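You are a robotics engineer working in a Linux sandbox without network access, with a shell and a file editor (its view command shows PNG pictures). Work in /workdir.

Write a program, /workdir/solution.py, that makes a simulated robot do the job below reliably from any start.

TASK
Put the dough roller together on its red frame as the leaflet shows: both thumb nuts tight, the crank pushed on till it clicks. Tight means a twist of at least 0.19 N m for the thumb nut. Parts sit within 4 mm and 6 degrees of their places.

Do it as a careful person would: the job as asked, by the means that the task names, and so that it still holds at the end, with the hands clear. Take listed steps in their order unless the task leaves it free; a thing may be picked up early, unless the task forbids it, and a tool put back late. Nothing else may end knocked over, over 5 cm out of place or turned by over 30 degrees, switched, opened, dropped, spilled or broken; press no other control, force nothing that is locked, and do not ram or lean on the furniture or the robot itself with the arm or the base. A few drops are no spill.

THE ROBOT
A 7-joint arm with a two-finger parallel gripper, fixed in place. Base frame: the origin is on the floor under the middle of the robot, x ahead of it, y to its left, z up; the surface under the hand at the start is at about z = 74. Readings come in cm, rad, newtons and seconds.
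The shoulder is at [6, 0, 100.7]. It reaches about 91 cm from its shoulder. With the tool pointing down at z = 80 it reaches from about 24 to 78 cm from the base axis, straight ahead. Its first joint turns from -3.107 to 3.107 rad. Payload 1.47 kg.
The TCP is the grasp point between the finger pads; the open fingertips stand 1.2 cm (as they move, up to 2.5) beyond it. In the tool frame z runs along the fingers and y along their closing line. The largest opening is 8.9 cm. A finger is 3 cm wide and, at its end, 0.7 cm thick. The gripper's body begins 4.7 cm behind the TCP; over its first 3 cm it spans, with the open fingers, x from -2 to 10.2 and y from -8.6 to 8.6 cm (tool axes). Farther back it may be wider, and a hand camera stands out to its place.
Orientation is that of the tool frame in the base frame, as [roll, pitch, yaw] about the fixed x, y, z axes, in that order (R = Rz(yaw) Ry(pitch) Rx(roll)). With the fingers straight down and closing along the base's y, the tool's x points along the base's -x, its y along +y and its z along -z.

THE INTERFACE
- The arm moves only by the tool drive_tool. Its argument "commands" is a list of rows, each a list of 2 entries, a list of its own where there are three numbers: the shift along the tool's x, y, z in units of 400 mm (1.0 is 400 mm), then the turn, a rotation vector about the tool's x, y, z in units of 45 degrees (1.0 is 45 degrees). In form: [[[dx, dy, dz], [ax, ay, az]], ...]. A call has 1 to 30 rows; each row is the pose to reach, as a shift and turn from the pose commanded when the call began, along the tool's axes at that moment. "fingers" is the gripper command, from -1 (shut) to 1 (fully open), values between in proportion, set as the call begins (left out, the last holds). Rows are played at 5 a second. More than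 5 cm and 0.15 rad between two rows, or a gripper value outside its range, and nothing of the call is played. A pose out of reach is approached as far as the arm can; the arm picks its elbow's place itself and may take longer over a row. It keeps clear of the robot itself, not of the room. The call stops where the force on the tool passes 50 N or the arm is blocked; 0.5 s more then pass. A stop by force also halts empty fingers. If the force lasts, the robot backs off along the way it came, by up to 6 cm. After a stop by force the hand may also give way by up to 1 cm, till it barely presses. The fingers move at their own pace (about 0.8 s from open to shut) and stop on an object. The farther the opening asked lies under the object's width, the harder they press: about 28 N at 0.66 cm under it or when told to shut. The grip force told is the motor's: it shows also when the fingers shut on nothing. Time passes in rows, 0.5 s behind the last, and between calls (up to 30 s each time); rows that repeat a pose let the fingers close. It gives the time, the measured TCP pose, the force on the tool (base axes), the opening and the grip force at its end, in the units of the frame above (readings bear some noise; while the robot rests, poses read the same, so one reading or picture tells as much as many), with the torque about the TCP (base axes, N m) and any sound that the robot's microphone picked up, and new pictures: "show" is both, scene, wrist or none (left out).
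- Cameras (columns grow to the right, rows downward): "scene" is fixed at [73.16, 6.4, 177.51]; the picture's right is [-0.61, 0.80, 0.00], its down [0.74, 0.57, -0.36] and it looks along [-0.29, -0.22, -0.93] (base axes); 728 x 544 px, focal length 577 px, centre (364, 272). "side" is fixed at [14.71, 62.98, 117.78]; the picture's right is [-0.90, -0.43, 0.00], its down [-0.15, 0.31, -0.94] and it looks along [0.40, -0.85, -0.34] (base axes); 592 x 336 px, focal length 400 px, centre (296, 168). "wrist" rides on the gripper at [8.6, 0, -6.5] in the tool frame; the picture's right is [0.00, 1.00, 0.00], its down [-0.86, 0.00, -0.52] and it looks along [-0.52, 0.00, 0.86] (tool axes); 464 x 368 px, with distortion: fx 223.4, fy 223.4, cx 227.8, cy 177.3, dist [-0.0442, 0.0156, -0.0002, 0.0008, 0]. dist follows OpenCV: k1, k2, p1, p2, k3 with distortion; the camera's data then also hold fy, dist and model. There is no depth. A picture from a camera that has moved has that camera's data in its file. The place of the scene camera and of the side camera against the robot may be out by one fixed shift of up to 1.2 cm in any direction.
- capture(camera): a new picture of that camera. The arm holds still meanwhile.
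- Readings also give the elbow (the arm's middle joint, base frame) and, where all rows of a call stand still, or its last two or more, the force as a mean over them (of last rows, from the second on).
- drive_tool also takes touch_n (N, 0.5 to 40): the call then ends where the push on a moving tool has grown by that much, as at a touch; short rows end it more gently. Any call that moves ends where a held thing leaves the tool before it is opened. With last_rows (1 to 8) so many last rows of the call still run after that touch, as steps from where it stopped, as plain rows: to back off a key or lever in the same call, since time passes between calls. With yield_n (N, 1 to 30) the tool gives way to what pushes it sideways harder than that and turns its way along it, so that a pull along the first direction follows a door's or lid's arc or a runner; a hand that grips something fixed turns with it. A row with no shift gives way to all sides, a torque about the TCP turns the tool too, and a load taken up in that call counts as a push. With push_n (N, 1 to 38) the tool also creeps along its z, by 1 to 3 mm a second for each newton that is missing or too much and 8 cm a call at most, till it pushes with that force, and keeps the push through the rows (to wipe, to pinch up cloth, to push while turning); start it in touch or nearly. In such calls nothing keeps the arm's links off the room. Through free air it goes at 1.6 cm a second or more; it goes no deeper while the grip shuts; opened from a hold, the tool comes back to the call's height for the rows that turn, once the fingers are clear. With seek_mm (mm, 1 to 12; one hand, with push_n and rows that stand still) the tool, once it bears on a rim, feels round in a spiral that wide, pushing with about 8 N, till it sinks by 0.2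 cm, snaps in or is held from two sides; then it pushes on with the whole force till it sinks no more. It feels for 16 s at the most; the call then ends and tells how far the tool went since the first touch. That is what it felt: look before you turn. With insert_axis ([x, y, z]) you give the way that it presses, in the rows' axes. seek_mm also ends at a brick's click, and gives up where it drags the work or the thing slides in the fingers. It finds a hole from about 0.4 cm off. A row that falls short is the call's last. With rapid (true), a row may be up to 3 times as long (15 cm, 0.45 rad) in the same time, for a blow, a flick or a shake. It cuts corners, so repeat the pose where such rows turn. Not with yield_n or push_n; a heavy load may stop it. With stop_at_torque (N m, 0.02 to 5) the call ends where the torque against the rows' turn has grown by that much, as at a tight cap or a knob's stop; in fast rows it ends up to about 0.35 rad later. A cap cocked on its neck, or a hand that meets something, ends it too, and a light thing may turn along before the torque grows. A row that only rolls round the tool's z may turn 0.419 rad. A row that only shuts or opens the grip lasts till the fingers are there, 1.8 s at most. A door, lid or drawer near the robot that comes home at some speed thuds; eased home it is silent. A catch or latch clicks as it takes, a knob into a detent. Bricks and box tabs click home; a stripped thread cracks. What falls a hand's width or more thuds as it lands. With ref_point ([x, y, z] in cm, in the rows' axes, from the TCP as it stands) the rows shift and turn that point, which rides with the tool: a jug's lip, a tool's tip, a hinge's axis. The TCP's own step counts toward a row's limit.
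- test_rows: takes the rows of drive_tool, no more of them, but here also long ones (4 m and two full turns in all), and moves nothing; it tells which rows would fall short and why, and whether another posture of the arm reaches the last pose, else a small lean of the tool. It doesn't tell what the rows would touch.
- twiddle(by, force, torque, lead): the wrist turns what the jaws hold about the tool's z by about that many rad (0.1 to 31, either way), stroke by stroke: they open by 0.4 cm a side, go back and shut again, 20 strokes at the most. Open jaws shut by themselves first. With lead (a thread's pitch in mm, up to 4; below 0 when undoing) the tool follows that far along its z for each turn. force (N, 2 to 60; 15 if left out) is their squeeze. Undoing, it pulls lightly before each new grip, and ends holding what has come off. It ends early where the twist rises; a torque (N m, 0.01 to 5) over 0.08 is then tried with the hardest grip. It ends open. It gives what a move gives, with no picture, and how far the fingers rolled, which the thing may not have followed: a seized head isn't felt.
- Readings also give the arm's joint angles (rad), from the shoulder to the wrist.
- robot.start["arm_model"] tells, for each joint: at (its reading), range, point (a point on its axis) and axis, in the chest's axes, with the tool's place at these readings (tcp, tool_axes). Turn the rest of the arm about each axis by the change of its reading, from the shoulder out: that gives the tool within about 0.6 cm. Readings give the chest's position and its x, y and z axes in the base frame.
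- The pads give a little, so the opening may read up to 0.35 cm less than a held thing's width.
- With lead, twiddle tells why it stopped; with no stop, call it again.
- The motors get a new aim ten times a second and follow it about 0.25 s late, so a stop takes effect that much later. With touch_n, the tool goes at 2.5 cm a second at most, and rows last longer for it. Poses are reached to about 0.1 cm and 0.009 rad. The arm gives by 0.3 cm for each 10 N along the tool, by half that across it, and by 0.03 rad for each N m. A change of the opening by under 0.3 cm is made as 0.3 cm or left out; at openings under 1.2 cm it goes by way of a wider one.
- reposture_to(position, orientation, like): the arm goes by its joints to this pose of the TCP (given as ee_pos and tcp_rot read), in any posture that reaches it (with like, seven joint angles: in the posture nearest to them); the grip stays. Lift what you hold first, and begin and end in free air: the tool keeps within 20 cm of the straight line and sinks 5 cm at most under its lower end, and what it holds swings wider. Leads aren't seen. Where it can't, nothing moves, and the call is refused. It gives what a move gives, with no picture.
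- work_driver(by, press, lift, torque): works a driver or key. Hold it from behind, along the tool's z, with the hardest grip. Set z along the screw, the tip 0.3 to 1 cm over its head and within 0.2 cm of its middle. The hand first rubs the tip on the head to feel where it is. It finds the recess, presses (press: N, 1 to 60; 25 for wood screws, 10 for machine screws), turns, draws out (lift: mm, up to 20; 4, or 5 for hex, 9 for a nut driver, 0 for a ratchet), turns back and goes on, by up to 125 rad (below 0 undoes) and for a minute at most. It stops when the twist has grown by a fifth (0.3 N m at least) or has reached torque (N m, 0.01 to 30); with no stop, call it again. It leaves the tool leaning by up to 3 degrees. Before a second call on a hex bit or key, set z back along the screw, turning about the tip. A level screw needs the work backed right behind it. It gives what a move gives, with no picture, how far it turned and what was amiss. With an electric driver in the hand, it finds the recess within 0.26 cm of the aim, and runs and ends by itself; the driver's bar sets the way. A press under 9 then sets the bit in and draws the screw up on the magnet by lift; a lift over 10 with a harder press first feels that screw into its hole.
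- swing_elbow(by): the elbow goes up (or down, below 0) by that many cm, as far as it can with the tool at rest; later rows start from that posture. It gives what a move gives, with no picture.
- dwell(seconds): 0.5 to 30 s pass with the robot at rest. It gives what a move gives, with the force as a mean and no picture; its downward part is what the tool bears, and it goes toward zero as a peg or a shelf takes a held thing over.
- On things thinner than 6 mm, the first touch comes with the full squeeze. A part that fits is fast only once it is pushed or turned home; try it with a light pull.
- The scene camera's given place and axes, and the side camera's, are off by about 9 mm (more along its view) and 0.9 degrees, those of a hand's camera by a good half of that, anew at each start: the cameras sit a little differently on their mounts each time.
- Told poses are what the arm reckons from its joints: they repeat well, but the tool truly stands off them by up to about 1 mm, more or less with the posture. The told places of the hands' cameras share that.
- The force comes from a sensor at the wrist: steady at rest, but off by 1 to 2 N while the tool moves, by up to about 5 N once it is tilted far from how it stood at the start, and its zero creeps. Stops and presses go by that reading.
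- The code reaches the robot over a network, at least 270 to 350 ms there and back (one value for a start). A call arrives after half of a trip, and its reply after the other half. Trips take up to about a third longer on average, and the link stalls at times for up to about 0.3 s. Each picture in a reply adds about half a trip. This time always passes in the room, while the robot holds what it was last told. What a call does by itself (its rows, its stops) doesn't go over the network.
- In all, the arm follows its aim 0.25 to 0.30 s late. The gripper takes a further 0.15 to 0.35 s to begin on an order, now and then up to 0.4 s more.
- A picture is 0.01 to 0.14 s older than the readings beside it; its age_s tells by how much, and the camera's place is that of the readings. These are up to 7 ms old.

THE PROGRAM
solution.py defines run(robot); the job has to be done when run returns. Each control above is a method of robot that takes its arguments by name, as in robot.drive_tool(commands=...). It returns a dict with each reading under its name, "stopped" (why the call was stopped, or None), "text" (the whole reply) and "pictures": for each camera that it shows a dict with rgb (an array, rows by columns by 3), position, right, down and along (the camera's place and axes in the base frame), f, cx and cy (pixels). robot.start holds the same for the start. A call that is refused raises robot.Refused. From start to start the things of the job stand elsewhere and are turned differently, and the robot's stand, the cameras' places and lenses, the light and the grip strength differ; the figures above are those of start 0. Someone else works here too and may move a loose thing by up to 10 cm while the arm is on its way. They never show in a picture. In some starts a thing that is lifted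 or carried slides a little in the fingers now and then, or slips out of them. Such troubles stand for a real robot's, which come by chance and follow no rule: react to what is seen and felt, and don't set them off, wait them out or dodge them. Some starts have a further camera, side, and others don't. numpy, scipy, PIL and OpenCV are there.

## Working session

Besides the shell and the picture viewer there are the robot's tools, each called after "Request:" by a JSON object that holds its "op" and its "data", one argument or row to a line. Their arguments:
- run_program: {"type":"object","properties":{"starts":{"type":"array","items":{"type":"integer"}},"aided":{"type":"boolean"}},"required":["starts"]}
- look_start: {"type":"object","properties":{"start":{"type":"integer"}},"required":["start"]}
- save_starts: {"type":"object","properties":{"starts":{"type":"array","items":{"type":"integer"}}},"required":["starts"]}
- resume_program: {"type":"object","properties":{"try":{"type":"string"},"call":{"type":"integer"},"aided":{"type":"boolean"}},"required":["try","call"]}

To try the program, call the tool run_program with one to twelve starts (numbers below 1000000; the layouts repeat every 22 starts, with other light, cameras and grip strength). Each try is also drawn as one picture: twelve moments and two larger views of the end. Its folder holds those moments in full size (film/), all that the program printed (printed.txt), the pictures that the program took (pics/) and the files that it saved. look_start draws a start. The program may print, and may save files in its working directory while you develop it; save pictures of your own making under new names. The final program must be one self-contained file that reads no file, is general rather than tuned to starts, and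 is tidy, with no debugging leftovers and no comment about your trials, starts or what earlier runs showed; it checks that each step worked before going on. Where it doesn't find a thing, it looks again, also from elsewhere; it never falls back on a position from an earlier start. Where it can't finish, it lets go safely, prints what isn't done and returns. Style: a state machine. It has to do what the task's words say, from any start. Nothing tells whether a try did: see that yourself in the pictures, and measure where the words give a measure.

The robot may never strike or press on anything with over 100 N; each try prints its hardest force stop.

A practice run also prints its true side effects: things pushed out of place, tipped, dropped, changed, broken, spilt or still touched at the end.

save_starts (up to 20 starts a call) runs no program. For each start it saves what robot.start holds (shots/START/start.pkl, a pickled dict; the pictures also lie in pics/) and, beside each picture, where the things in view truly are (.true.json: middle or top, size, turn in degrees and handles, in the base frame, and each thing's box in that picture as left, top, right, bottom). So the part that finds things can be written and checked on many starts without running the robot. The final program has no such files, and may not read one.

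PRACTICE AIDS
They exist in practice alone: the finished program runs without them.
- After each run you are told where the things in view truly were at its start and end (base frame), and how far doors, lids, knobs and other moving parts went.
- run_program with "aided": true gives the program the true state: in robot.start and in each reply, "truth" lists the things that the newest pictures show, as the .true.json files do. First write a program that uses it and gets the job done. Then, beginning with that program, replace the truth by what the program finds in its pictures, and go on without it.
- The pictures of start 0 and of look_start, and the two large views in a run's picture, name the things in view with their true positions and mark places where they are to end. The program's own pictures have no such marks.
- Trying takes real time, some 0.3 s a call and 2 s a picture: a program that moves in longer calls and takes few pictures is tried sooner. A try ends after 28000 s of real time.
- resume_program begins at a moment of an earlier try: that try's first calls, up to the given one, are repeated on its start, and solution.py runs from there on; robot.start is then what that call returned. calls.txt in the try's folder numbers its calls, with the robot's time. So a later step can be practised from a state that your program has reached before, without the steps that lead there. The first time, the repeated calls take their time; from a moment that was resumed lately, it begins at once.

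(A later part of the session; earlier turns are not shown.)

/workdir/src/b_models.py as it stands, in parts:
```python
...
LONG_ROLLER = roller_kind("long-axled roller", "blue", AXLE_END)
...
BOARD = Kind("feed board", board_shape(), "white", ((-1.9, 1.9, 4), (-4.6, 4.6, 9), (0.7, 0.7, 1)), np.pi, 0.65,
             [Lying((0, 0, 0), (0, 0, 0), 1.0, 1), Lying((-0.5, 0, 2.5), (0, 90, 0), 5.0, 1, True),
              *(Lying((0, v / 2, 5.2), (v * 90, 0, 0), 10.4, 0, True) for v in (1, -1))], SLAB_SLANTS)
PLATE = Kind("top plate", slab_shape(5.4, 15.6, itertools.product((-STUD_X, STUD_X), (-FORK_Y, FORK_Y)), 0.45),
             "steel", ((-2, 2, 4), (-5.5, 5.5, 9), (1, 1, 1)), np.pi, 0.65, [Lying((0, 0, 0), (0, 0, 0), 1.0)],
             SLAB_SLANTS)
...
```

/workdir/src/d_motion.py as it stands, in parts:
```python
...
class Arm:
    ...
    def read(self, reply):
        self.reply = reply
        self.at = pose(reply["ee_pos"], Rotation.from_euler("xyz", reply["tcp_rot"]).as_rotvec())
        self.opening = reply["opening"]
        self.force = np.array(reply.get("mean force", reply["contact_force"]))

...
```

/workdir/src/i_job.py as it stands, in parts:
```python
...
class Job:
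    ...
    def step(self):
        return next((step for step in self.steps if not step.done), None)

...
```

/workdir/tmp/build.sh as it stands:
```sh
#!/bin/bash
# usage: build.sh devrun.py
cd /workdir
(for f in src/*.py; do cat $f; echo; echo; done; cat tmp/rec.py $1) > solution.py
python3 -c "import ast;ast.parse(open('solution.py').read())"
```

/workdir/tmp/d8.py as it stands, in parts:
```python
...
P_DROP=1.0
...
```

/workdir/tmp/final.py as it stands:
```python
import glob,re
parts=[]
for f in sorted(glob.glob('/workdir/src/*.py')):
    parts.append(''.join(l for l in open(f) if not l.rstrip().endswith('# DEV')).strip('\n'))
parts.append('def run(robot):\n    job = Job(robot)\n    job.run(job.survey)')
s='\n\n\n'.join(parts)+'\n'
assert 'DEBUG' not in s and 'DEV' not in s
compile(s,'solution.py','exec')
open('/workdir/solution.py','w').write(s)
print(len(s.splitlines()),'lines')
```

```bash
cd /workdir; cat src/h_fitting.py src/i_job.py; cat tmp/d3.py tmp/rec.py
```

```text
# ---------------------------------------------------------------- fitting the parts

class Step:
    """One step of the leaflet: a kind of part, its place on the frame and the tool's attitudes there, the best first.

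    `method` fits the held part, and `mend` helps one that has been let go of and is nearly home.
    """

    def __init__(self, kind, place, attitudes, method, mend=None):
        self.kind, self.place, self.attitudes = kind, np.array(place, float), attitudes
        self.method, self.mend = method, mend
        self.seat, self.slack, self.done = None, kind in (NUT, CRANK), False

    def is_seat(self, T):
        """Whether a pose in the frame's axes is the seat; rollers and the crank may turn about their axles."""
        axes = (Y,) if self.kind in (LONG_ROLLER, SHORT_ROLLER, CRANK) else (Z,) if self.kind is NUT else (Y, Z)
        askew = max(norm((T - self.seat)[:3, :3] @ axis) for axis in axes)
        return apart(T, self.seat) < (0.4 if self.kind in (CRANK, SPACER) else 0.32) and askew < 4.5 * DEG


def seat_in_reach(bench, step):
    """The held part's seat in the frame's own axes, turned so that the arm can put it there."""
    for attitude in step.attitudes:
        held = attitude @ bench.in_hand
        turn = np.arctan2(-held[0, 1], held[1, 1])
        seat = pose(step.place, (0, 0, turn - wrap(turn, step.kind.period) if step.kind.period else turn))
        if held[2, 2] < 0:
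            seat = seat @ pose(turn=(0, np.pi, 0))
        if bench.arm.reaches(bench.frame @ seat @ inverse(bench.in_hand)):
            return seat
    raise Setback("the seat is out of reach")


def frame_in_view(bench, picture):
    """The frame's pose as this picture has it, which takes out what the arm errs by in this posture."""
    held = [(bench.held.kind.shape, picture.tool @ bench.in_hand)] if bench.held else []
    bodies = [part.body for part in bench.parts if part.fitted] + held
    x = fit([(picture, FRAME.shape, lambda x: slid(bench.frame, x), bodies)], (0.05, 0.05, 0.002), (3, 2, 1.5, 1.5))
    print(f"  frame {x[:2].round(2)} {x[2] / DEG:.2f}")  # DEV
    DEBUG[-1][1].append((FRAME.shape, slid(bench.frame, x))) if DEBUG[-1][0] is picture else 0  # DEV
    return slid(bench.frame, x)


def measure_slide(bench, frame):
    """A board between the fingers is edge-on to the hand's camera, so the scene camera tells how far it has slid."""
    arm, none = bench.arm, (0,)
    picture, was = arm.picture("scene"), arm.at @ bench.in_hand
    fitted = [part.body for part in bench.parts if part.fitted]
    for near in (span(-4, 4, 0.25), span(-0.5, 0.5, 0.25)):
        seen, clear = track(FRAME, frame, frame, (near, near, none, none, none, (-0.02, 0, 0.02)),
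                        (1, 1, 1, 0.015, 0.015, 0.015), [picture], fitted + [(BOARD.shape, was)])
        arm.mounts["scene"] = inverse(picture.told) @ frame @ inverse(seen) @ picture.pose
    pads = arm.at @ pose((0, 0, tip_length(arm.holding) - 0.6))
    spans = (span(-0.9, 0.9, 0.15), none, span(-0.6, 1.2, 0.15), none, span(-0.18, 0.18, 0.03), none)
    T, sure = track(BOARD, was, pads, spans, (0.3, 1e-6, 0.3, 1e-6, 0.05, 1e-6), [picture], fitted + [(FRAME.shape, frame)])
    D = inverse(pads) @ T @ inverse(was) @ pads  # DEV
    print(f"  slide {D[:3, 3].round(2)} {(turn_of(D) / DEG).round(1)} sure {sure:.2f} frame {clear:.2f}", np.round(picture.support(BOARD.shape, T, fitted + [(FRAME.shape, frame)]), 2))  # DEV
    DEBUG.append((picture, [(BOARD.shape, T), (FRAME.shape, frame)]))  # DEV
    if min(sure, clear) > 0.35:
        bench.in_hand = inverse(arm.at) @ T


def line_up(bench, seat, way):
    """Brings the held part along `way`, offsets from its seat, and looks; returns the tool's pose that seats it."""
    arm = bench.arm
    stops = [bench.frame @ shifted(seat, offset) @ inverse(bench.in_hand) for offset in way]
    path = bench.route(stops[0], arm.opening)
    for T in stops[1:]:
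        path += [path[-1]] + arm.line(T, 1.0, path[-1])
    if not arm.follow(path + path[-1:], show="wrist"):
        raise Setback("the arm was held up on its way")
    picture = arm.picture()
    measure_hold(bench, picture)
    frame = frame_in_view(bench, picture)
    if bench.lay.edgewise:
        measure_slide(bench, frame)
    return frame @ seat @ inverse(bench.in_hand)


def lower(bench, goal, height, touch=4):
    """Lowers the tool to a height above the goal, or till it touches; tells the height reached."""
    arm = bench.arm
    arm.follow(arm.line(raised(arm.aim, goal[2, 3] + height - arm.at[2, 3]), 0.45), touch_n=touch)
    print(f"  lowered {(arm.at[:3, 3] - goal[:3, 3]).round(2)} want {height:.2f} F {arm.force}")  # DEV
    return arm.at[2, 3] - goal[2, 3]


def feel_in(bench, goal, push=8, way=-Z):
    """Feels round for the opening that the held part bears on."""
    arm = bench.arm
    arm.drive([arm.aim] * 3, push_n=push, seek_mm=3, insert_axis=(arm.aim[:3, :3].T @ way).tolist())
    arm.aim = arm.at
    print(f"  felt {(arm.at[:3, 3] - goal[:3, 3]).round(2)} F {arm.force}", arm.reply.get("heard"), (arm.reply["stopped"] or "")[:70])  # DEV


def insert(bench, goal, entry, height):
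    """Lowers the held part from just above its entry to a height over its seat."""
    bench.arm.trim(raised(goal, entry + 0.35))
    for _ in range(3):
        if lower(bench, goal, height) < max(height, 0) + 0.25:
            return
        feel_in(bench, goal)
    raise Setback("the %s does not go in" % bench.held.kind.name)


def slide_in_block(bench, step):
    entry = POST_TOP - step.place[2]
    goal = line_up(bench, step.seat, np.outer((entry + 3.2, entry + 0.7), Z))
    lowest_tips = {BRASS: 7.75, SPACER: 9.0, TOP_BLOCK: 12.45}[step.kind]
    insert(bench, goal, entry, max(0.0, TABLE + lowest_tips + tip_length(bench.arm.holding) - goal[2, 3]))
    let_go(bench, 0.7, (TABLE + 19 - bench.arm.at[2, 3]) * Z)


def lay_in_roller(bench, step):
    entry = STUD_TOP - step.place[2]
    goal = line_up(bench, step.seat, np.outer((entry + 3.2, entry + 0.7), Z))
    insert(bench, goal, entry, -0.2)
    let_go(bench, 0.9, (TABLE + 19 - bench.arm.at[2, 3]) * Z)


def put_on_plate(bench, step):
    entry = STUD_TOP - step.place[2]
    goal = line_up(bench, step.seat, np.outer((entry + 2.5, entry + 0.8), Z))
    insert(bench, goal, entry, -0.2)
    let_go(bench, 1.0, 5 * Z)


def lay_on_board(bench, step):
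    """Beside its seat the rollers leave no room for a finger, so the board is held flat between the fingers by one end.
    It goes on the far pin first, and comes down on the near pin as the fingers open."""
    arm, out = bench.arm, np.sign(step.place[0])
    rim = pose((step.place[0], -PEG_Y - 0.68, PEG_FOOT))
    hooked = rim @ pose(turn=(7 * DEG, 0, 0)) @ inverse(rim) @ shifted(step.seat, -0.05 * Y)
    goal = line_up(bench, hooked, [(out * 3, 0, 7), (out * 3, 0, 1.5)])
    arm.follow(arm.line(raised(goal, 1.3), 0.8), touch_n=4)
    arm.trim(raised(goal, 1.2), 3)
    lower(bench, goal, -0.05)
    rest, back = arm.aim, -arm.aim[:3, 2]
    free = arm.follow(arm.line(shifted(rest, 0.6 * bench.frame[:3, 1]), 0.1), touch_n=3.5)
    print(f"  pulled {(inverse(bench.frame)[:3, :3] @ (arm.at - goal)[:3, 3]).round(2)} F {arm.force} w {arm.opening} {free}")  # DEV
    if free:
        arm.follow(arm.line(raised(arm.aim, 1.5), 0.5))
        raise Setback("the feed board does not go on its pin")
    arm.drive([rest], show="wrist")
    DEBUG.append((arm.picture(), [(BOARD.shape, arm.at @ bench.in_hand), (FRAME.shape, bench.frame)]))  # DEV
    let_go(bench, 0.8, 2.5 * back, 2.5 * back + 9 * Z)


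def nudge_board(bench, step, seen):
    """Turns a board that lies on top of one pin about the other one, by a push on its outer edge."""
    arm, out = bench.arm, np.sign(step.place[0])
    high = max(apply(inverse(bench.frame) @ seen, np.outer((-PEG_Y, PEG_Y), Y)), key=lambda hole: hole[2])
    outward = out * (high[0] - step.place[0])
    y = np.sign(high[1]) * (PEG_Y if outward > 0 else -5.45)
    start, end = (bench.frame @ tool_pose((out * (PEG_X + 4.0 + room), y, PEG_FOOT + 0.25 + tip_length(0)), np.pi)
                  for room in (max(outward, 0) + 0.8, -0.35))
    bench.travel(raised(start, 6), 0)
    arm.follow(arm.line(start, 1.0), touch_n=3)
    arm.follow(arm.line(end, 0.1), touch_n=2)
    print(f"  nudged {outward:.2f} to {(inverse(bench.frame) @ arm.at)[:3, 3].round(2)} F {arm.force} {(arm.reply['stopped'] or '')[:30]}")  # DEV
    arm.follow(arm.line(start) + arm.line(raised(start, 9), 3, start))


def twist_tight(bench, step):
    """Turns the nut between the fingers down its stud until the twist rises, and takes the hand off."""
    arm = bench.arm
    for _ in range(3):
        arm.read(arm.robot.twiddle(by=31, torque=NUT_TORQUE, lead=NUT_LEAD))
        arm.aim = arm.at
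        print(f"  twiddled {(inverse(bench.frame) @ arm.at)[:3, 3].round(2)}", arm.reply["t"], arm.reply["text"].split("chest axes")[1].splitlines()[1:3], arm.reply["stopped"])  # DEV
        step.slack = "torque asked for" not in arm.reply["text"]
        if arm.reply["stopped"]:
            break
    arm.follow(arm.line(raised(arm.aim, 5)), 4.5)


def screw_on_nut(bench, step):
    arm = bench.arm
    entry = STUD_TOP - step.place[2]
    goal = line_up(bench, step.seat, np.outer((entry + 2.5, entry + 0.9), Z))
    arm.trim(raised(goal, entry + 0.5))
    lower(bench, goal, -0.2)
    bench.held = arm.holding = None
    twist_tight(bench, step)


def tighten_nut(bench, step, seen):
    """Takes hold again of a nut that sits on its stud, and turns it on."""
    height = (inverse(bench.frame) @ seen)[2, 3]
    T = bench.frame @ Pinch((*step.place[:2], height + 0.4), np.pi, 2.6).tool()
    bench.travel(raised(T, 3), 4.1)
    bench.arm.trim(raised(T, 2))
    if lower(bench, T, 0) > 0.3:
        raise Setback("the fingers met something on their way down")
    twist_tight(bench, step)


def push_on_crank(bench, step):
    arm = bench.arm
    along = bench.frame[:3, 1]
    goal = line_up(bench, step.seat, [(0, -3.6, 9), (0, -3.4, 0), (0, -2.6, 0)])
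    arm.trim(shifted(goal, -2.2 * along), 3)
    for _ in range(3):
        left = (goal[:3, 3] - arm.at[:3, 3]) @ along
        arm.follow(arm.line(shifted(arm.aim, along * (left + 0.4)), 0.2), touch_n=6)
        print("  slid", (arm.at[:3, 3] - goal[:3, 3]).round(2), arm.force, arm.reply.get("heard"))  # DEV
        if "heard" not in arm.reply:
            feel_in(bench, goal, 14, along)
        if "heard" in arm.reply:
            break
    else:
        if arm.follow(arm.line(shifted(arm.aim, -2.5 * along), 0.3), touch_n=6):
            raise Setback("the crank does not click on")
    step.slack = False
    let_go(bench, 2.0, 10 * Z)


def inspect(bench, step):
    """Looks at a part on its seat, from a second place too if in doubt; tells its pose and how sure the sight is."""
    arm, kind, T = bench.arm, step.kind, bench.frame @ step.seat
    bearing, _, _, twist, _, _ = arm.polar(arm.aim)
    near, none = span(-0.3, 0.3, 0.15), (0,)
    spans, spread = (near, near, span(-0.2, 2, 0.15), none, none, none), (0.2, 0.2, 0.3, 0.05, 0.05, 0.05)
    view = bench.viewpoint(T[:3, 3], 20, bearing + twist)
    if step.method is slide_in_block:
        view = shifted(view, -6 * view[:3, 0] - np.sign(step.place[1]) * 7 * bench.frame[:3, 1])
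    if kind is BOARD:
        view = bench.viewpoint(T[:3, 3] - 8 * bench.frame[:3, 0], 20, yaw_of(bench.frame) + np.pi)
        spans = (near[::2], near[::2], (0, 0.45, 0.9), (-0.13, 0, 0.13), (-0.2, 0, 0.2), span(-0.12, 0.12, 0.04))
        spread = (0.3, 0.3, 0.3, 0.1, 0.15, 0.1)
    if kind is CRANK:
        view = bench.viewpoint(apply(bench.frame, step.place - 2 * Z), 22, yaw_of(bench.frame) + np.pi / 2)
        view = shifted(view, 3 * bench.frame[:3, 0])
        T = bench.frame @ pose(step.place, (0, np.pi / 2, 0))
        spans, spread = (none, span(-1.2, 0.3, 0.3), none, none, span(-1.6, 1.6, 0.08), none), (0.05, 0.3, 0.05, 0.01, 0.1, 0.01)
    side = np.sign(step.place[1]) or -1
    second = bench.viewpoint(T[:3, 3], 20, yaw_of(bench.frame) + np.pi + side * np.pi / 2 + 0.4)
    pictures = []
    for view in (view, shifted(second, 5 * side * bench.frame[:3, 1])):
        pictures.append(bench.look(at_height(view, max(view[2, 3], TABLE + 20.5)), 7))
        U, sure = track(kind, T, T, spans, spread, pictures, bench.fixtures())
        D = inverse(T) @ U  # DEV
        print(f"  seated {D[:3, 3].round(2)} {(turn_of(D) / DEG).round(1)} sure {sure:.2f}")  # DEV
        DEBUG.append((pictures[-1], [(kind.shape, U)]))  # DEV
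        if sure > 0.5 and step.is_seat(inverse(bench.frame) @ U):
            break
    return U, sure


def leaflet_steps():
    def down(*yaws):
        return [tool_pose((0, 0, 0), yaw * DEG) for yaw in yaws]

    def blocks(kind, z):
        return [Step(kind, (0, y, z), down(180, 0), slide_in_block) for y in (-FORK_Y, FORK_Y)]

    level = [tool_pose((0, 0, 0), np.pi, (0, -np.pi / 2))]
    return [*blocks(BRASS, FORK_FLOOR), Step(LONG_ROLLER, (0, 0, LOWER_AXLE), down(270), lay_in_roller),
            *blocks(SPACER, LOWER_AXLE), Step(SHORT_ROLLER, (0, 0, UPPER_AXLE), down(270), lay_in_roller),
            *blocks(TOP_BLOCK, UPPER_AXLE),
            *(Step(BOARD, (x, 0, PEG_FOOT), level, lay_on_board, nudge_board) for x in (-PEG_X, PEG_X)),
            Step(PLATE, (0, 0, POST_TOP), down(270, 90), put_on_plate),
            *(Step(NUT, (v * STUD_X, -v * FORK_Y, POST_TOP + 1), down(180, 135, 225), screw_on_nut, tighten_nut)
              for v in (1, -1)),
            Step(CRANK, (0, -AXLE_END - 0.1, LOWER_AXLE - AXLE_SAG), down(90), push_on_crank)]
# ---------------------------------------------------------------- the job

class Job:
    """The state machine: each state does one thing and returns the next state."""

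    MOST_STATES, MOST_SETBACKS, MOST_MOVES = 600, 12, 12  # the last two for each step

    def __init__(self, robot):
        self.bench = Bench(robot)
        self.steps = leaflet_steps()
        self.part = self.grasp = self.setback = None
        self.setbacks = self.jams = self.mends = self.moves = 0

    @property
    def step(self):
        return next((step for step in self.steps if not step.done), None)

    def run(self, state):
        for _ in range(self.MOST_STATES):
            try:
                state = state()
            except (Setback, self.bench.arm.robot.Refused) as setback:
                print("setback:", setback)
                self.setback, self.setbacks = setback, self.setbacks + getattr(setback, "weight", 1)
                state = self.recover if self.setbacks < self.MOST_SETBACKS else None
            if state is None:
                break
        self.leave()

    def survey(self):
        survey(self.bench, self.setbacks)
        return self.choose

    def choose(self):
        """Picks the part for the next step of the leaflet."""
        bench = self.bench
        if bench.leaflet is None:
            return self.survey
        if self.step is None or self.moves > self.MOST_MOVES:
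            return None
        parts = [part for part in bench.parts if part.kind is self.step.kind and not part.fitted]
        if self.part not in parts:
            self.part = min(parts, key=lambda p: (not p.tumbled, p.pose is None, p.loose and bench.arm.polar(p.pose)[1]))
        self.part.bound_for = self.step.place
        return self.search if self.part.pose is None or self.part.tumbled else self.approach

    def search(self):
        if self.part.pose is not None:
            examine(self.bench, self.part)
        if self.part.pose is None:
            seek(self.bench, self.part, self.setbacks)
        return self.choose

    def approach(self):
        """Goes above the part and makes sure that it still lies there."""
        bench, part = self.bench, self.part
        self.grasp = useful_grasp(bench, part, part.pose) or fetching_grasp(bench, part)
        if self.grasp is None:
            return self.draw_out
        above = raised(part.pose @ self.grasp.tool, 6)
        print(part.kind.name, "#", bench.arm.robot.calls(), "t", bench.arm.reply["t"], "fit" if self.grasp.attitude is None else "move", (bench.arm.polar(above) * [1 / DEG, 1, 1, 1 / DEG, 1 / DEG, 1 / DEG]).round(), round(self.grasp.opening, 1))  # DEV
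        if part.kind.lying_of(part.pose).edgewise:
            twist = bench.arm.polar(above)[3]
            picture = overview(bench, apply(part.pose, (0, 0, 0.5)), 24, twist + np.copysign(65 * DEG, np.pi - twist))
        else:
            picture = bench.look(above, self.grasp.opening)
        keep_track(bench, picture)
        if part.pose is None or part.tumbled or apart(raised(part.pose @ self.grasp.tool, 6), above) > 1.2:
            return self.choose
        return self.take

    def draw_out(self):
        """Looks again at a part that no grasp suits, and drags it to a better place."""
        bench, part = self.bench, self.part
        bench.shunned = []
        examine(bench, part)
        if part.pose is not None and fetching_grasp(bench, part) is None:
            self.moves += 1
            drag(bench, part)
        return self.choose

    def take(self):
        pick(self.bench, self.part, self.grasp)
        self.jams = 0
        return self.fit if self.grasp.attitude is None else self.shift

    def shift(self):
        """Puts the part down where and how it can be taken for fitting."""
        self.moves += 1
        put_down(self.bench, self.grasp.attitude)
        self.part.tumbled, self.mends = self.part.tumbled or self.mends > 0, 0
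        return self.choose

    def fit(self):
        step = self.step
        step.seat, self.mends = seat_in_reach(self.bench, step), 0
        step.method(self.bench, step)
        return self.check

    def check(self):
        """Looks whether the part sits on its seat."""
        bench, step, part = self.bench, self.step, self.part
        part.pose = part.last_seen = bench.frame @ step.seat
        part.pose, sure = inspect(bench, step)
        if sure < 0.5:
            part.pose, part.tumbled = None, True
            raise Setback("the %s is not on its seat" % part.kind.name)
        if step.slack or not step.is_seat(inverse(bench.frame) @ part.pose):
            if step.mend and self.mends < (4 if part.kind is BOARD else 2):
                return self.mend
            raise Setback("the %s does not sit right" % part.kind.name)
        part.fitted = step.done = True
        self.setbacks, self.moves, self.mends, bench.shunned = 0, 0, 0, []
        bench.arm.robot.keep(self)  # DEV
        return self.choose

    def mend(self):
        self.mends += 1
        self.step.mend(self.bench, self.step, self.part.pose)
        return self.check

    def recover(self):
        """Gets the hand clear after a setback and decides where to take up the work again."""
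        bench, arm, step = self.bench, self.bench.arm, self.step
        lost = bench.held is not None and isinstance(self.setback, Lost)
        if lost:
            note_loss(bench)
        bench.rise()
        if lost and step.seat is not None and apart(self.part.last_seen, at_height(bench.frame @ step.seat, self.part.last_seen[2, 3])) < 2:
            return self.check
        if bench.held is None:
            return self.choose
        self.jams += 1
        if self.grasp.attitude is None and self.jams < 3:
            return self.fit
        put_down(bench, bench.lay.pose)
        return self.choose

    def leave(self):
        """Lets go of anything still held, takes the hand away and tells what is not done."""
        bench, arm = self.bench, self.bench.arm
        for last_move in (bench.rise, lambda: bench.held and put_down(bench, bench.lay.pose), bench.withdraw):
            try:
                last_move()
            except (Setback, arm.robot.Refused) as setback:
                print("setback:", setback)
        undone = [step.kind.name for step in self.steps if not step.done]
        print("Not done: " + ", ".join(undone) if undone else "The dough roller is put together.")
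VERBOSE=False
def prepare(job): return job.survey
def run(robot):
    import sys
    robot=Recorder(robot); np.set_printoptions(suppress=True)
    out=sys.stdout; sys.stdout=open('out.txt','w',buffering=1)
    try:
        job=Job(robot); job.run(prepare(job))
    except Exception:
        traceback.print_exc(file=sys.stdout); traceback.print_exc(limit=-1,file=out)
    finally:
        sys.stdout=out
        print('done',sum(s.done for s in job.steps),'setbacks',[l.strip()[9:50] for l in open('out.txt') if l.startswith('setback')])
        robot.save(); dump_debug()


# ---- development only
import pickle, time, traceback
class Watchdog(Exception): pass
LIMIT=[560,2700]
class Recorder:
    def __init__(s, robot):
        s._r=robot; s.start=robot.start; s.Refused=robot.Refused; s.log=[]; s.t0=time.time(); s.alarm()
    def __getattr__(s, name):
        def call(**kw):
            if len(s.log)>=LIMIT[0] or time.time()-s.t0>LIMIT[1]: raise Watchdog('limit')
            t=time.time(); r=getattr(s._r,name)(**kw); s.log.append((name,kw,r,time.time()-t))
            if VERBOSE:
                o={k:v for k,v in kw.items() if k!='commands'}
                extra={k:v for k,v in r.items() if k not in ('stopped','text','t','ee_pos','tcp_rot','contact_force','torque','opening','grasp_force','joint angles','elbow',"joints allow a turn about the tool's z of",'chest position','chest axes','pictures','truth','taken','mean force') and not k.startswith('stopped in')}
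                print(f"  #{len(s.log)+BASE}",name[:5],len(kw.get('commands',[])),o,'->',r.get('t'),r.get('ee_pos'),'F',r.get('contact_force'),'w',r.get('opening'),(r.get('stopped') or '')[:70],extra or '')
            return r
        return call
    def alarm(s):
        import signal
        def ring(*a): raise Watchdog('alarm')
        try: signal.signal(signal.SIGALRM,ring); signal.alarm(LIMIT[1]+60)
        except Exception as e: print('no alarm',e)
    def calls(s): return BASE+sum(l[0]!='capture' for l in s.log)
    def keep(s,job):
        b=job.bench
        pickle.dump(dict(call=s.calls(),frame=b.frame,leaflet=b.leaflet,rest=b.rest,mounts=b.arm.mounts,aim=b.arm.aim,shoulder=b.arm.shoulder,
            parts=[(p.pose,p.fitted,p.last_seen,p.tumbled) for p in b.parts],steps=[(t.done,t.seat,None) for t in job.steps]),open(f'state{sum(t.done for t in job.steps):02d}_{s.calls()}.pkl','wb'))
    def save(s):
        pickle.dump((s.start,s.log),open('log.pkl','wb')); print('real',round(time.time()-s.t0),'in calls',round(sum(l[3] for l in s.log)))
VERBOSE=True; BASE=0
DEBUG=[]
def dump_debug():
    for i,(p,bodies) in enumerate(DEBUG[:400]):
        sc=2; im=cv2.resize((255*(np.clip(p.rgb[...,::-1],0,255)/255)**.75).astype('u1'),None,fx=sc,fy=sc,interpolation=cv2.INTER_CUBIC)
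        for k,(sh,T) in enumerate(bodies):
            _,px,_,_=p.edge_samples(sh,T,[b for b in bodies if b[1] is not T])
            for u,v in (px+.5)*sc-.5: cv2.circle(im,(int(round(u)),int(round(v))),0 if k else 1,(255,255,0) if k else (0,255,0),-1)
        cv2.imwrite(f'dbg{i:03d}.jpg',im)
def restore(job,path):
    global BASE
    d=pickle.load(open(path,'rb')); b=job.bench; BASE=d['call']
    b.frame,b.leaflet,b.rest=d['frame'],d['leaflet'],d['rest']; b.arm.mounts.update(d['mounts']); b.arm.aim=d['aim']; b.arm.shoulder=d['shoulder']
    for p,v in zip(b.parts,d['parts']): p.pose,p.fitted,p.last_seen,p.tumbled=v
    for t,(done,seat,k) in zip(job.steps,d['steps']): t.done,t.seat=done,seat
```

```bash
cd /workdir; cat tmp/t36.py | head -40; cat tmp/t43.py; cat tmp/d8.py
```

```text
from t33 import *
for run in ('019_start44','019_start46','019_start49'):
    b,W,log=prep(run); views=[W[k] for k in sorted(W)[1:7]]
    for part in b.parts:
        t=time.time(); find_part(b,part,views,apply(b.frame,(0,-7,0))[:2],abs(b.frame[:2,:2])@(32,46))
    print(run,[p.kind.name for p in b.parts if p.pose is None])
from cases import *
cs=pickle.load(open('cases.pkl','rb')); sel=sys.argv[1]; ims=[]; bad=0; T0=time.time()
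SURE=[]
import io,contextlib
for n,c in enumerate(cs):
    t=c['truth']
    if sel not in ('all','close','wide') and str(n) not in sel.split(',') and sel not in t['name']: continue
    if sel=='close' and not c['close'] or sel=='wide' and c['close']: continue
    b,part,views=stage(c); t0=time.time(); f=io.StringIO()
    with contextlib.redirect_stdout(f):
        if c['close']: make_out(b,part,views,c['P'][:2])
        else:
            part.pose=None; bodies=b.bodies(); found=leads(b,part,[v.without(bodies) for v in views],c['P'][:2],24); some=[]
            for T,sure in found:
                if sure>(0.5 if len(views)==1 else 0.3) and all(norm((apply(T,part.kind.anchor)-apply(U,part.kind.anchor))[:2])>3 for U in some): some.append(T)
            hit=[k for k,T in enumerate(some[:2]) if norm((part.kind.shape.middle(T)-t['centre'])[:2])<3+.3*part.kind.size]
            print('     ',part.kind.name[:9],hit,brief(part.kind,found,3))
    if not c['close']:
        if hit[:1]!=[0]: bad+=not hit; print(n,'2nd' if hit else 'BAD',c['run'][4:],c['calls'],t['centre'],t['tilt'],f'{time.time()-t0:.0f}s',f.getvalue().strip()[:130],flush=True)
        continue
    SURE.append((part.kind.name[:5],float(re.findall(r'=([-\d.]+)',f.getvalue()+'=0')[0])))
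    T=part.pose; err=99 if T is None else norm(part.kind.shape.middle(T)-t['centre'])
    up={NUT:2,BRASS:2,SPACER:2,TOP_BLOCK:2,BOARD:2,PLATE:2}.get(part.kind)
    tilt=None if T is None or up is None else np.arccos(np.clip(T[2,2],-1,1))/DEG
    ok=err<0.6 and (tilt is None or abs(tilt-t['tilt'])<12 or part.kind in (SPACER,BOARD,PLATE) and abs(180-tilt-t['tilt'])<12); bad+=not ok
    if not ok or len(sys.argv)>2: print(n,'ok ' if ok else 'BAD',c['run'][4:],c['calls'],'C' if c['close'] else 'W',t['centre'],t['tilt'],f'err {err:.1f} {time.time()-t0:.0f}s',f.getvalue().strip()[5:200],flush=True)
    if len(sys.argv)>2:
        for p in views: im=cv2.resize(crop(draw(p,[part.body]*(T is not None),4),p,t['centre'],max(t['size'])*.5*p.sharpness(t['centre'])+18,4),(300,300)); cv2.putText(im,str(n),(5,20),0,.7,(0,255,255),2); ims.append(im)
print(' '.join(f'{a}{b}' for a,b in sorted(SURE)))
print('bad',bad,round(time.time()-T0))
if ims:
    while len(ims)%6: ims.append(0*ims[0])
    cv2.imwrite('m.jpg',np.vstack([np.hstack(ims[k:k+6]) for k in range(0,len(ims),6)]))
VERBOSE=False
LIMIT=[900,3300]
P_DROP=1.0
def harness(job):
    b=job.bench; arm=b.arm; rng=np.random.default_rng(int(abs(arm.at[0,3]*1000+arm.at[1,3]*77))+SEED)
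    st=dict(armed=False,dropped=set(),since=0); follow=arm.follow; take=job.take
    def truth(name):
        seen={}
        for l in arm.robot.log[st['since']:]:
            for t in l[2].get('truth',[]):
                if t['name']==name: seen[tuple(np.round(t['centre']))]=(apply(inverse(b.frame),t['centre']).round(1).tolist(),t['yaw'],t['tilt'],t['size'])
        return list(seen.values())
    def report(tag):
        if st['since']: print('TRUTH',tag,job.step.kind.name,truth(job.step.kind.name)); st['since']=0
    def take2():
        report('take'); nxt=take(); k=job.steps.index(job.step)
        st['armed']=k not in st['dropped'] and rng.random()<(P_DROP if nxt==job.fit else 0.2); return nxt
    def follow2(path,opening=None,show=None,**o):
        if st['armed'] and b.held and len(path)>5:
            st['armed']=False; st['dropped'].add(job.steps.index(job.step))
            k=max(1,int(len(path)*rng.uniform(*WINDOW))); follow(path[:k])
            w=arm.holding; arm.holding=None; arm.drive((path[k:]+[path[-1]]*3)[:3],w+1.5); arm.holding=w
            print('DROP',b.held.kind.name,k,len(path),(inverse(b.frame)@arm.at@b.in_hand)[:3,3].round(1)); st['since']=len(arm.robot.log)+2
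            arm.drive([arm.aim]*5,0); print('STILL HELD',arm.opening); return follow(path[k+3:] or path[-1:],opening,show,**o)
        return follow(path,opening,show,**o)
    arm.follow=follow2; job.take=take2; job.MOST_SETBACKS=8; job.MOST_MOVES=7
    job.steps=[job.steps[k] for k in STEPS]; state=job.survey
    while True:
        job.run(state); step=job.step
        if step is None or b.leaflet is None: break
        report('FAILED'); print('FAILED',step.kind.name); FAILS.append(step.kind.name)
        chain=(BRASS,SPACER,TOP_BLOCK,LONG_ROLLER,SHORT_ROLLER); step.done=True; job.part.fitted=True
        if job.part.pose is None: job.part.pose=pose((0,0,-50))
        for s in job.steps:
            if step.kind in chain and s.kind in chain or step.kind is PLATE and s.kind is NUT or step.kind in (BRASS,LONG_ROLLER) and s.kind is CRANK: s.done=True
        job.setbacks=job.moves=0; state=job.choose
FAILS=[]; SEED=0; WINDOW=(0.15,1.0); STEPS=range(14)
def run(robot):
    import sys
    robot=Recorder(robot); np.set_printoptions(suppress=True)
    out=sys.stdout; sys.stdout=open('out.txt','w',buffering=1)
    try:
        job=Job(robot); harness(job)
    except Exception:
        traceback.print_exc(file=sys.stdout); traceback.print_exc(limit=-1,file=out)
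    finally:
        sys.stdout=out
        print('drops',sum(l.startswith('DROP') for l in open('out.txt')),'fails',FAILS)
        robot.save(); dump_debug()
```

```bash
cd /workdir/tmp; (timeout 280 python3 t36.py 2>&1 | tail -8) & (timeout 400 python3 t43.py close 2>&1 | tail -12); wait
```

```text
019_start44 []
  find feed boar 0.70 [69.  16.6 74. ]
019_start46 []
019_start49 []
88 BAD start56 (367, 368) C [58.1, -16.4, 76.3] 7 err 99.0 3s thumb nut [ 58.3 -16.4  76.4]L0t=0.53 [ 58.  -16.7  76.7]L1=0.33 [ 58.4 -17.8  75.3]L1=0.20 [0.53, 0.33, 0.17]
89 BAD start56 (368, 369) C [58.1, -16.4, 76.3] 7 err 99.0 3s thumb nut [ 58.3 -16.4  76.4]L0t=0.38 [ 59.6 -19.4  74.8]L2=0.25 [ 59.6 -19.6  74.8]L0=0.22 [0.38, 0.24, 0.25]
brass1.14 brass1.16 brass1.25 brass1.32 brass1.34 brass1.36 brass1.38 brass1.44 brass1.48 brass1.54 brass1.55 crank0.84 crank0.89 crank1.04 feed 0.67 feed 0.72 feed 0.75 feed 0.75 feed 0.76 feed 0.76 feed 0.78 feed 0.78 feed 0.83 feed 0.87 feed 0.9 feed 0.93 feed 0.95 feed 1.09 long-0.78 space1.1 thumb0.38 thumb0.53 thumb0.83 thumb0.83 thumb0.85 thumb0.93 thumb0.94 thumb0.96 thumb0.97 thumb0.98 thumb0.98 thumb0.98 thumb0.98 thumb1.0 thumb1.09 thumb1.13 thumb1.15 top b1.13 top b1.17 top b1.23 top b1.37 top p0.74 top p0.8 top p1.11
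bad 2 397
```

```bash
cd /workdir; python3 tmp/final.py; cp solution.py tmp/clean_b.py
```

```text
2122 lines
```

Request:
{"op": "run_program", "data": {
  "starts": [58,59,61,62]
}}

```text
start 58: the program ran to its end; ended at 1027 s after 265 calls; force stops 0; side effects: none; picture: runs/022_start58/film.png
truly, at the start (base frame, cm): brass bearing block middle [65.3, -39.9, 74.9], turned -167.0 degrees; brass bearing block middle [72.9, -49.5, 74.9], turned 117.0 degrees; spacer block middle [75.4, -41.4, 75.7], turned 6.0 degrees; spacer block middle [52.3, -41.4, 75.7], turned -74.0 degrees; top block middle [64.7, -19.2, 75.2], turned -19.0 degrees; top block middle [44.4, -20.1, 75.2], turned 37.0 degrees; long-axled roller middle [40.9, 12.3, 76.4], turned -23.0 degrees; short-axled roller middle [47.8, 10.5, 76.4], turned -23.0 degrees; feed board middle [67.9, -3.9, 74.5], turned 142.0 degrees; feed board middle [70.8, -21.0, 74.5], turned -90.0 degrees; top plate middle [64.2, 15.5, 74.5], turned -77.0 degrees; crank middle [59.9, -27.7, 74.9], turned 11.0 degrees; thumb nut middle [49.8, -50.1, 74.7], turned -85.0 degrees; thumb nut middle [40.0, -28.1, 74.7], turned -149.0 degrees; roller rest middle [44.5, 11.4, 75.0], turned -113.0 degrees
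truly, at the end (base frame, cm): brass bearing block middle [55.8, -20.1, 80.1], turned -90.0 degrees; brass bearing block middle [55.8, -6.8, 80.1], turned -90.0 degrees; spacer block middle [55.8, -6.8, 82.7], turned -90.0 degrees; spacer block middle [55.8, -20.1, 82.7], turned -90.0 degrees; top block middle [55.8, -20.1, 85.7], turned 90.0 degrees; long-axled roller middle [55.8, -13.7, 80.9], turned -180.0 degrees; short-axled roller middle [55.8, -12.8, 84.4], turned 0.0 degrees; feed board middle [51.4, -13.4, 81.9], turned -90.0 degrees; feed board middle [60.2, -13.4, 81.9], turned -90.0 degrees; top plate middle [55.9, -13.4, 87.4], turned -90.0 degrees; crank middle [55.9, -24.3, 78.7], turned 5.0 degrees; thumb nut middle [53.8, -6.9, 88.7], turned -80.0 degrees; thumb nut middle [57.8, -20.1, 88.7], turned -144.0 degrees; roller rest middle [44.5, 11.4, 75.0], turned -113.0 degrees
setback: the fingers did not get hold of the brass bearing block
The dough roller is put together.

start 59: the program ran to its end; ended at 877 s after 219 calls; force stops 0; side effects: none; picture: runs/022_start59/film.png
truly, at the start (base frame, cm): brass bearing block middle [51.1, 16.7, 74.9], turned -96.0 degrees; brass bearing block middle [73.9, -10.9, 74.9], turned 129.0 degrees; spacer block middle [62.9, -14.4, 75.7], turned -20.0 degrees; spacer block middle [79.6, -23.5, 75.7], turned 175.0 degrees; top block middle [33.0, -21.3, 75.2], turned 53.0 degrees; top block middle [58.9, -15.0, 75.2], turned 178.0 degrees; long-axled roller middle [45.2, 30.6, 76.4], turned -30.0 degrees; short-axled roller middle [51.8, 28.0, 76.4], turned -30.0 degrees; feed board middle [70.8, 19.5, 74.5], turned -63.0 degrees; feed board middle [42.9, -13.1,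 74.5], turned -21.0 degrees; top plate middle [70.3, 30.4, 74.5], turned -2.0 degrees; crank middle [67.6, -20.6, 74.9], turned -2.0 degrees; thumb nut middle [67.8, 5.2, 74.7], turned 49.0 degrees; thumb nut middle [62.9, -32.3, 74.7], turned -33.0 degrees; roller rest middle [48.6, 29.3, 75.0], turned -119.0 degrees; chilled dough ball middle [51.7, 51.4, 75.6], turned -108.0 degrees
truly, at the end (base frame, cm): brass bearing block middle [55.8, -5.1, 80.1], turned -90.0 degrees; brass bearing block middle [55.8, 8.2, 80.1], turned -90.0 degrees; spacer block middle [55.8, -5.0, 82.7], turned -90.0 degrees; spacer block middle [55.8, 8.2, 82.7], turned 90.0 degrees; top block middle [55.8, -5.1, 85.7], turned 90.0 degrees; top block middle [55.8, 8.2, 85.7], turned -90.0 degrees; long-axled roller middle [55.8, 1.2, 80.9], turned 180.0 degrees; short-axled roller middle [55.7, 2.2, 84.4], turned 0.0 degrees; feed board middle [60.2, 1.6, 81.9], turned -89.0 degrees; feed board middle [51.4, 1.6, 81.9], turned 90.0 degrees; top plate middle [55.8, 1.5, 87.4], turned 90.0 degrees; crank middle [55.8, -9.3, 78.7], turned 62.0 degrees; thumb nut middle [57.8, -5.1, 88.7], turned 13.0 degrees; thumb nut middle [53.8, 8.1, 88.7], turned -43.0 degrees
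The dough roller is put together.

start 61: the program ran to its end; ended at 1158 s after 314 calls; force stops 0; side effects: none; picture: runs/022_start61/film.png
truly, at the start (base frame, cm): brass bearing block middle [65.4, -53.1, 74.9], turned 161.0 degrees; brass bearing block middle [42.0, -27.4, 74.9], turned 74.0 degrees; spacer block middle [36.2, -34.3, 75.7], turned 164.0 degrees; spacer block middle [49.0, -37.4, 75.7], turned -170.0 degrees; top block middle [52.8, -50.1, 75.2], turned -40.0 degrees; top block middle [52.4, -44.2, 75.2], turned 98.0 degrees; long-axled roller middle [43.8, 6.2, 76.4], turned -34.0 degrees; short-axled roller middle [50.1, 3.1, 76.4], turned -34.0 degrees; feed board middle [70.2, -12.1, 74.5], turned 5.0 degrees; feed board middle [68.8, -29.1, 74.5], turned 133.0 degrees; top plate middle [64.1, 1.3, 74.5], turned 77.0 degrees; crank middle [61.1, -45.1, 74.9], turned 16.0 degrees; thumb nut middle [41.9, -20.3, 74.7], turned 108.0 degrees; thumb nut middle [43.5, -43.9, 74.7], turned -154.0 degrees
truly, at the end (base frame, cm): brass bearing block middle [55.8, -16.8, 80.1], turned -90.0 degrees; brass bearing block middle [55.8, -30.1, 80.1], turned 90.0 degrees; spacer block middle [55.8, -30.1, 82.7], turned -90.0 degrees; spacer block middle [55.8, -16.8, 82.7], turned 90.0 degrees; top block middle [55.8, -16.8, 85.7], turned 90.0 degrees; top block middle [55.9, -30.1, 85.7], turned 90.0 degrees; long-axled roller middle [55.9, -23.7, 80.9], turned -180.0 degrees; short-axled roller middle [55.8, -22.9, 84.4], turned 0.0 degrees; feed board middle [51.4, -23.4, 81.9], turned 90.0 degrees; feed board middle [60.2, -23.4, 81.9], turned -90.0 degrees; top plate middle [55.8, -23.6, 87.4], turned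 90.0 degrees; crank middle [55.9, -34.3, 78.7], turned 24.0 degrees; thumb nut middle [57.8, -30.1, 88.7], turned 98.0 degrees; thumb nut middle [53.8, -16.9, 88.7], turned -151.0 degrees; roller rest middle [47.1, 4.6, 75.0], turned -124.0 degrees
setback: the part has left the fingers
setback: the part has left the fingers
setback: the spacer block is not on its seat
setback: the part has left the fingers
setback: the part has left the fingers
The dough roller is put together.

start 62: the program ran to its end; ended at 858 s after 221 calls; force stops 0; side effects: none; picture: runs/022_start62/film.png
truly, at the start (base frame, cm): brass bearing block middle [43.8, -35.0, 74.9], turned -39.0 degrees; brass bearing block middle [49.5, -37.3, 74.9], turned -14.0 degrees; spacer block middle [43.3, -46.5, 75.7], turned 46.0 degrees; spacer block middle [38.2, -10.9, 75.7], turned 32.0 degrees; top block middle [51.2, -42.7, 75.2], turned -46.0 degrees; top block middle [68.5, -55.9, 75.2], turned 21.0 degrees; long-axled roller middle [42.5, 10.8, 76.4], turned -11.0 degrees; short-axled roller middle [49.6, 10.4, 76.4], turned -11.0 degrees; feed board middle [71.0, -7.4, 74.5], turned 130.0 degrees; feed board middle [75.3, -43.6, 74.5], turned -78.0 degrees; top plate middle [61.2, 17.0, 74.5], turned 109.0 degrees; crank middle [63.9, -37.3, 74.9], turned 31.0 degrees; thumb nut middle [45.6, -26.3, 74.7], turned -28.0 degrees; thumb nut middle [74.3, -19.3, 74.7], turned -158.0 degrees
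truly, at the end (base frame, cm): brass bearing block middle [55.8, -20.1, 80.1], turned 90.0 degrees; brass bearing block middle [55.8, -6.8, 80.1], turned 90.0 degrees; spacer block middle [55.8, -6.8, 82.7], turned 90.0 degrees; spacer block middle [55.8, -20.1, 82.7], turned 90.0 degrees; top block middle [55.8, -20.0, 85.7], turned -90.0 degrees; top block middle [55.8, -6.8, 85.7], turned 90.0 degrees; long-axled roller middle [55.8, -13.7, 80.9], turned 180.0 degrees; short-axled roller middle [55.8, -12.8, 84.4], turned 0.0 degrees; feed board middle [51.4, -13.4, 81.9], turned 90.0 degrees; feed board middle [60.1, -13.4, 81.9], turned -90.0 degrees; top plate middle [55.9, -13.5, 87.4], turned -90.0 degrees; crank middle [55.8, -24.3, 78.7], turned 170.0 degrees; thumb nut middle [57.8, -20.1, 88.7], turned -102.0 degrees; thumb nut middle [53.8, -6.9, 88.7], turned -145.0 degrees; roller rest middle [45.8, 10.7, 75.0], turned -101.0 degrees
The dough roller is put together.
```

View /workdir/runs/022_start58/film.png

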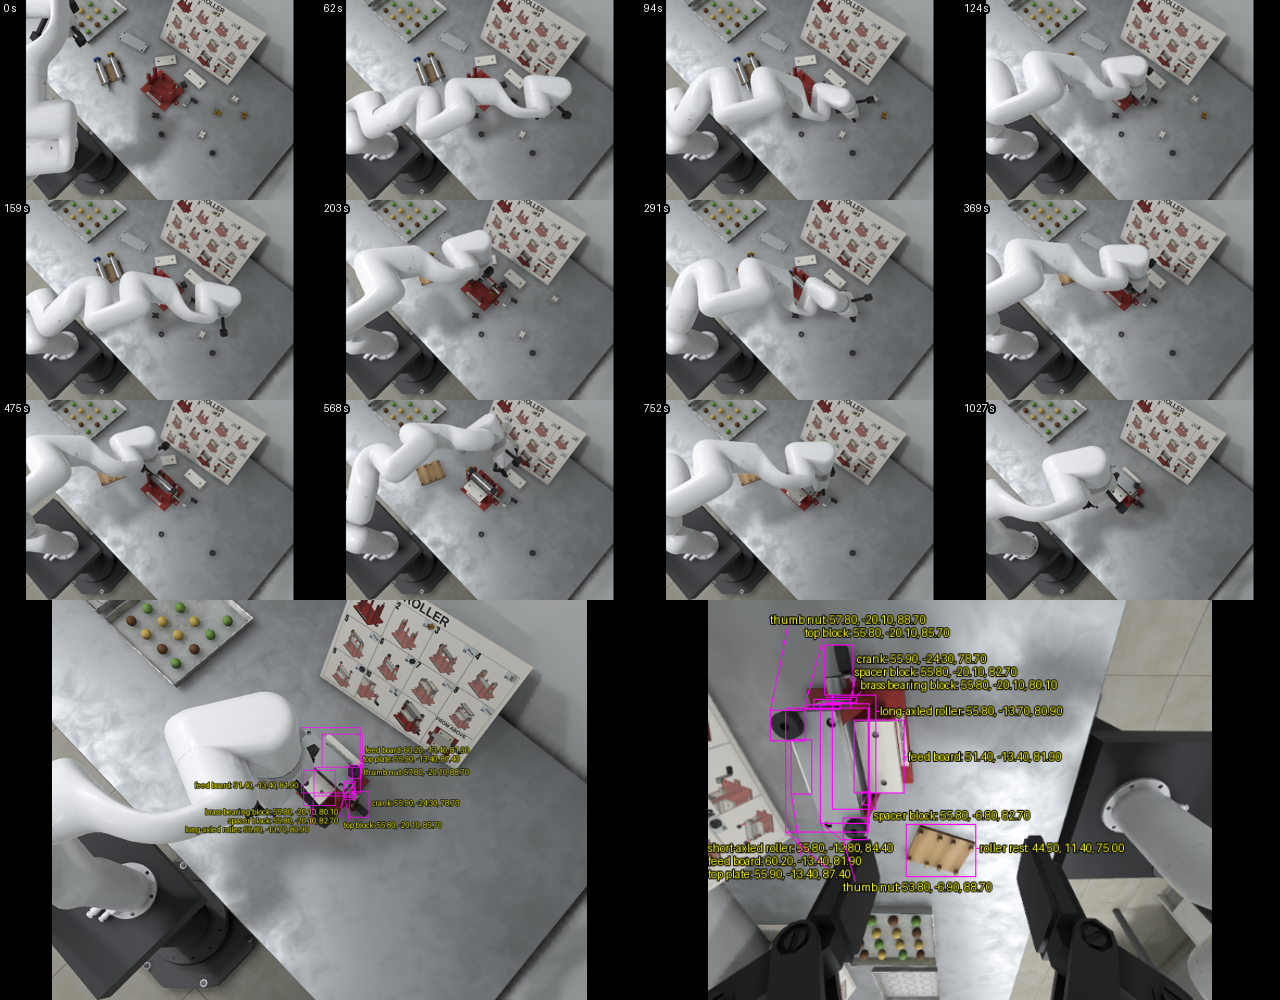

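```bash
cd /workdir; ls runs/022_start58 runs/022_start58/film; ls runs/022_start58/pics | wc -l; cat runs/022_start58/calls.txt | head -30; df -h /workdir | tail -1; du -sh runs
```

```text
runs/022_start58:
calls.txt
film
film.png
pics
printed.txt
solution.py

runs/022_start58/film:
00_0s.png
01_62s.png
02_94s.png
03_124s.png
04_159s.png
05_203s.png
06_291s.png
07_369s.png
08_475s.png
09_568s.png
10_752s.png
11_1027s.png
176
1 3.1 s reposture_to
2 4.6 s drive_tool
3 8.3 s drive_tool
4 12.1 s drive_tool
5 15.8 s drive_tool
6 23.0 s drive_tool
7 27.7 s drive_tool
8 62.0 s drive_tool
9 64.1 s drive_tool
10 66.4 s drive_tool
11 68.9 s drive_tool
12 71.3 s drive_tool
13 73.0 s drive_tool
14 75.0 s drive_tool
15 80.5 s drive_tool
16 82.3 s drive_tool
17 84.5 s drive_tool
18 86.8 s drive_tool
19 88.5 s drive_tool
20 91.1 s drive_tool
21 94.4 s drive_tool
22 96.8 s drive_tool
23 98.3 s drive_tool
24 102.5 s drive_tool
25 104.6 s drive_tool
26 106.9 s drive_tool
27 109.3 s drive_tool
28 110.9 s drive_tool
29 117.4 s drive_tool
30 118.9 s drive_tool
/dev/vda        252G  4.9G   77G   7% /
3.5G	runs
```

```bash
cd /workdir; python3 - <<'E'
s=open('tmp/d8.py').read()
s=s.replace("st=dict(armed=False,dropped=set(),since=0)","st=dict(armed=False,dropped=[],since=0)")
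s=s.replace("st['armed']=k not in st['dropped'] and rng.random()<(P_DROP if nxt==job.fit else 0.2); return nxt","st['armed']=st['dropped'].count(k)<DROPS.get(job.step.kind,0) and rng.random()<(P_DROP if nxt==job.fit else 0.25); return nxt")
s=s.replace("st['dropped'].add(job.steps.index(job.step))","st['dropped'].append(job.steps.index(job.step)); job.setbacks=job.moves=0")
s=s.replace("FAILS=[]; SEED=0; WINDOW=(0.15,1.0); STEPS=range(14)","FAILS=[]; SEED=1; WINDOW=(0.15,1.0); STEPS=[0,1,2,8,9,10]; DROPS={LONG_ROLLER:3,BOARD:1,PLATE:2}")
s=s.replace("LIMIT=[900,3300]","LIMIT=[600,2500]")
open('tmp/d9.py','w').write(s)
E
tmp/build.sh tmp/d9.py
```

```text
(no output)
```

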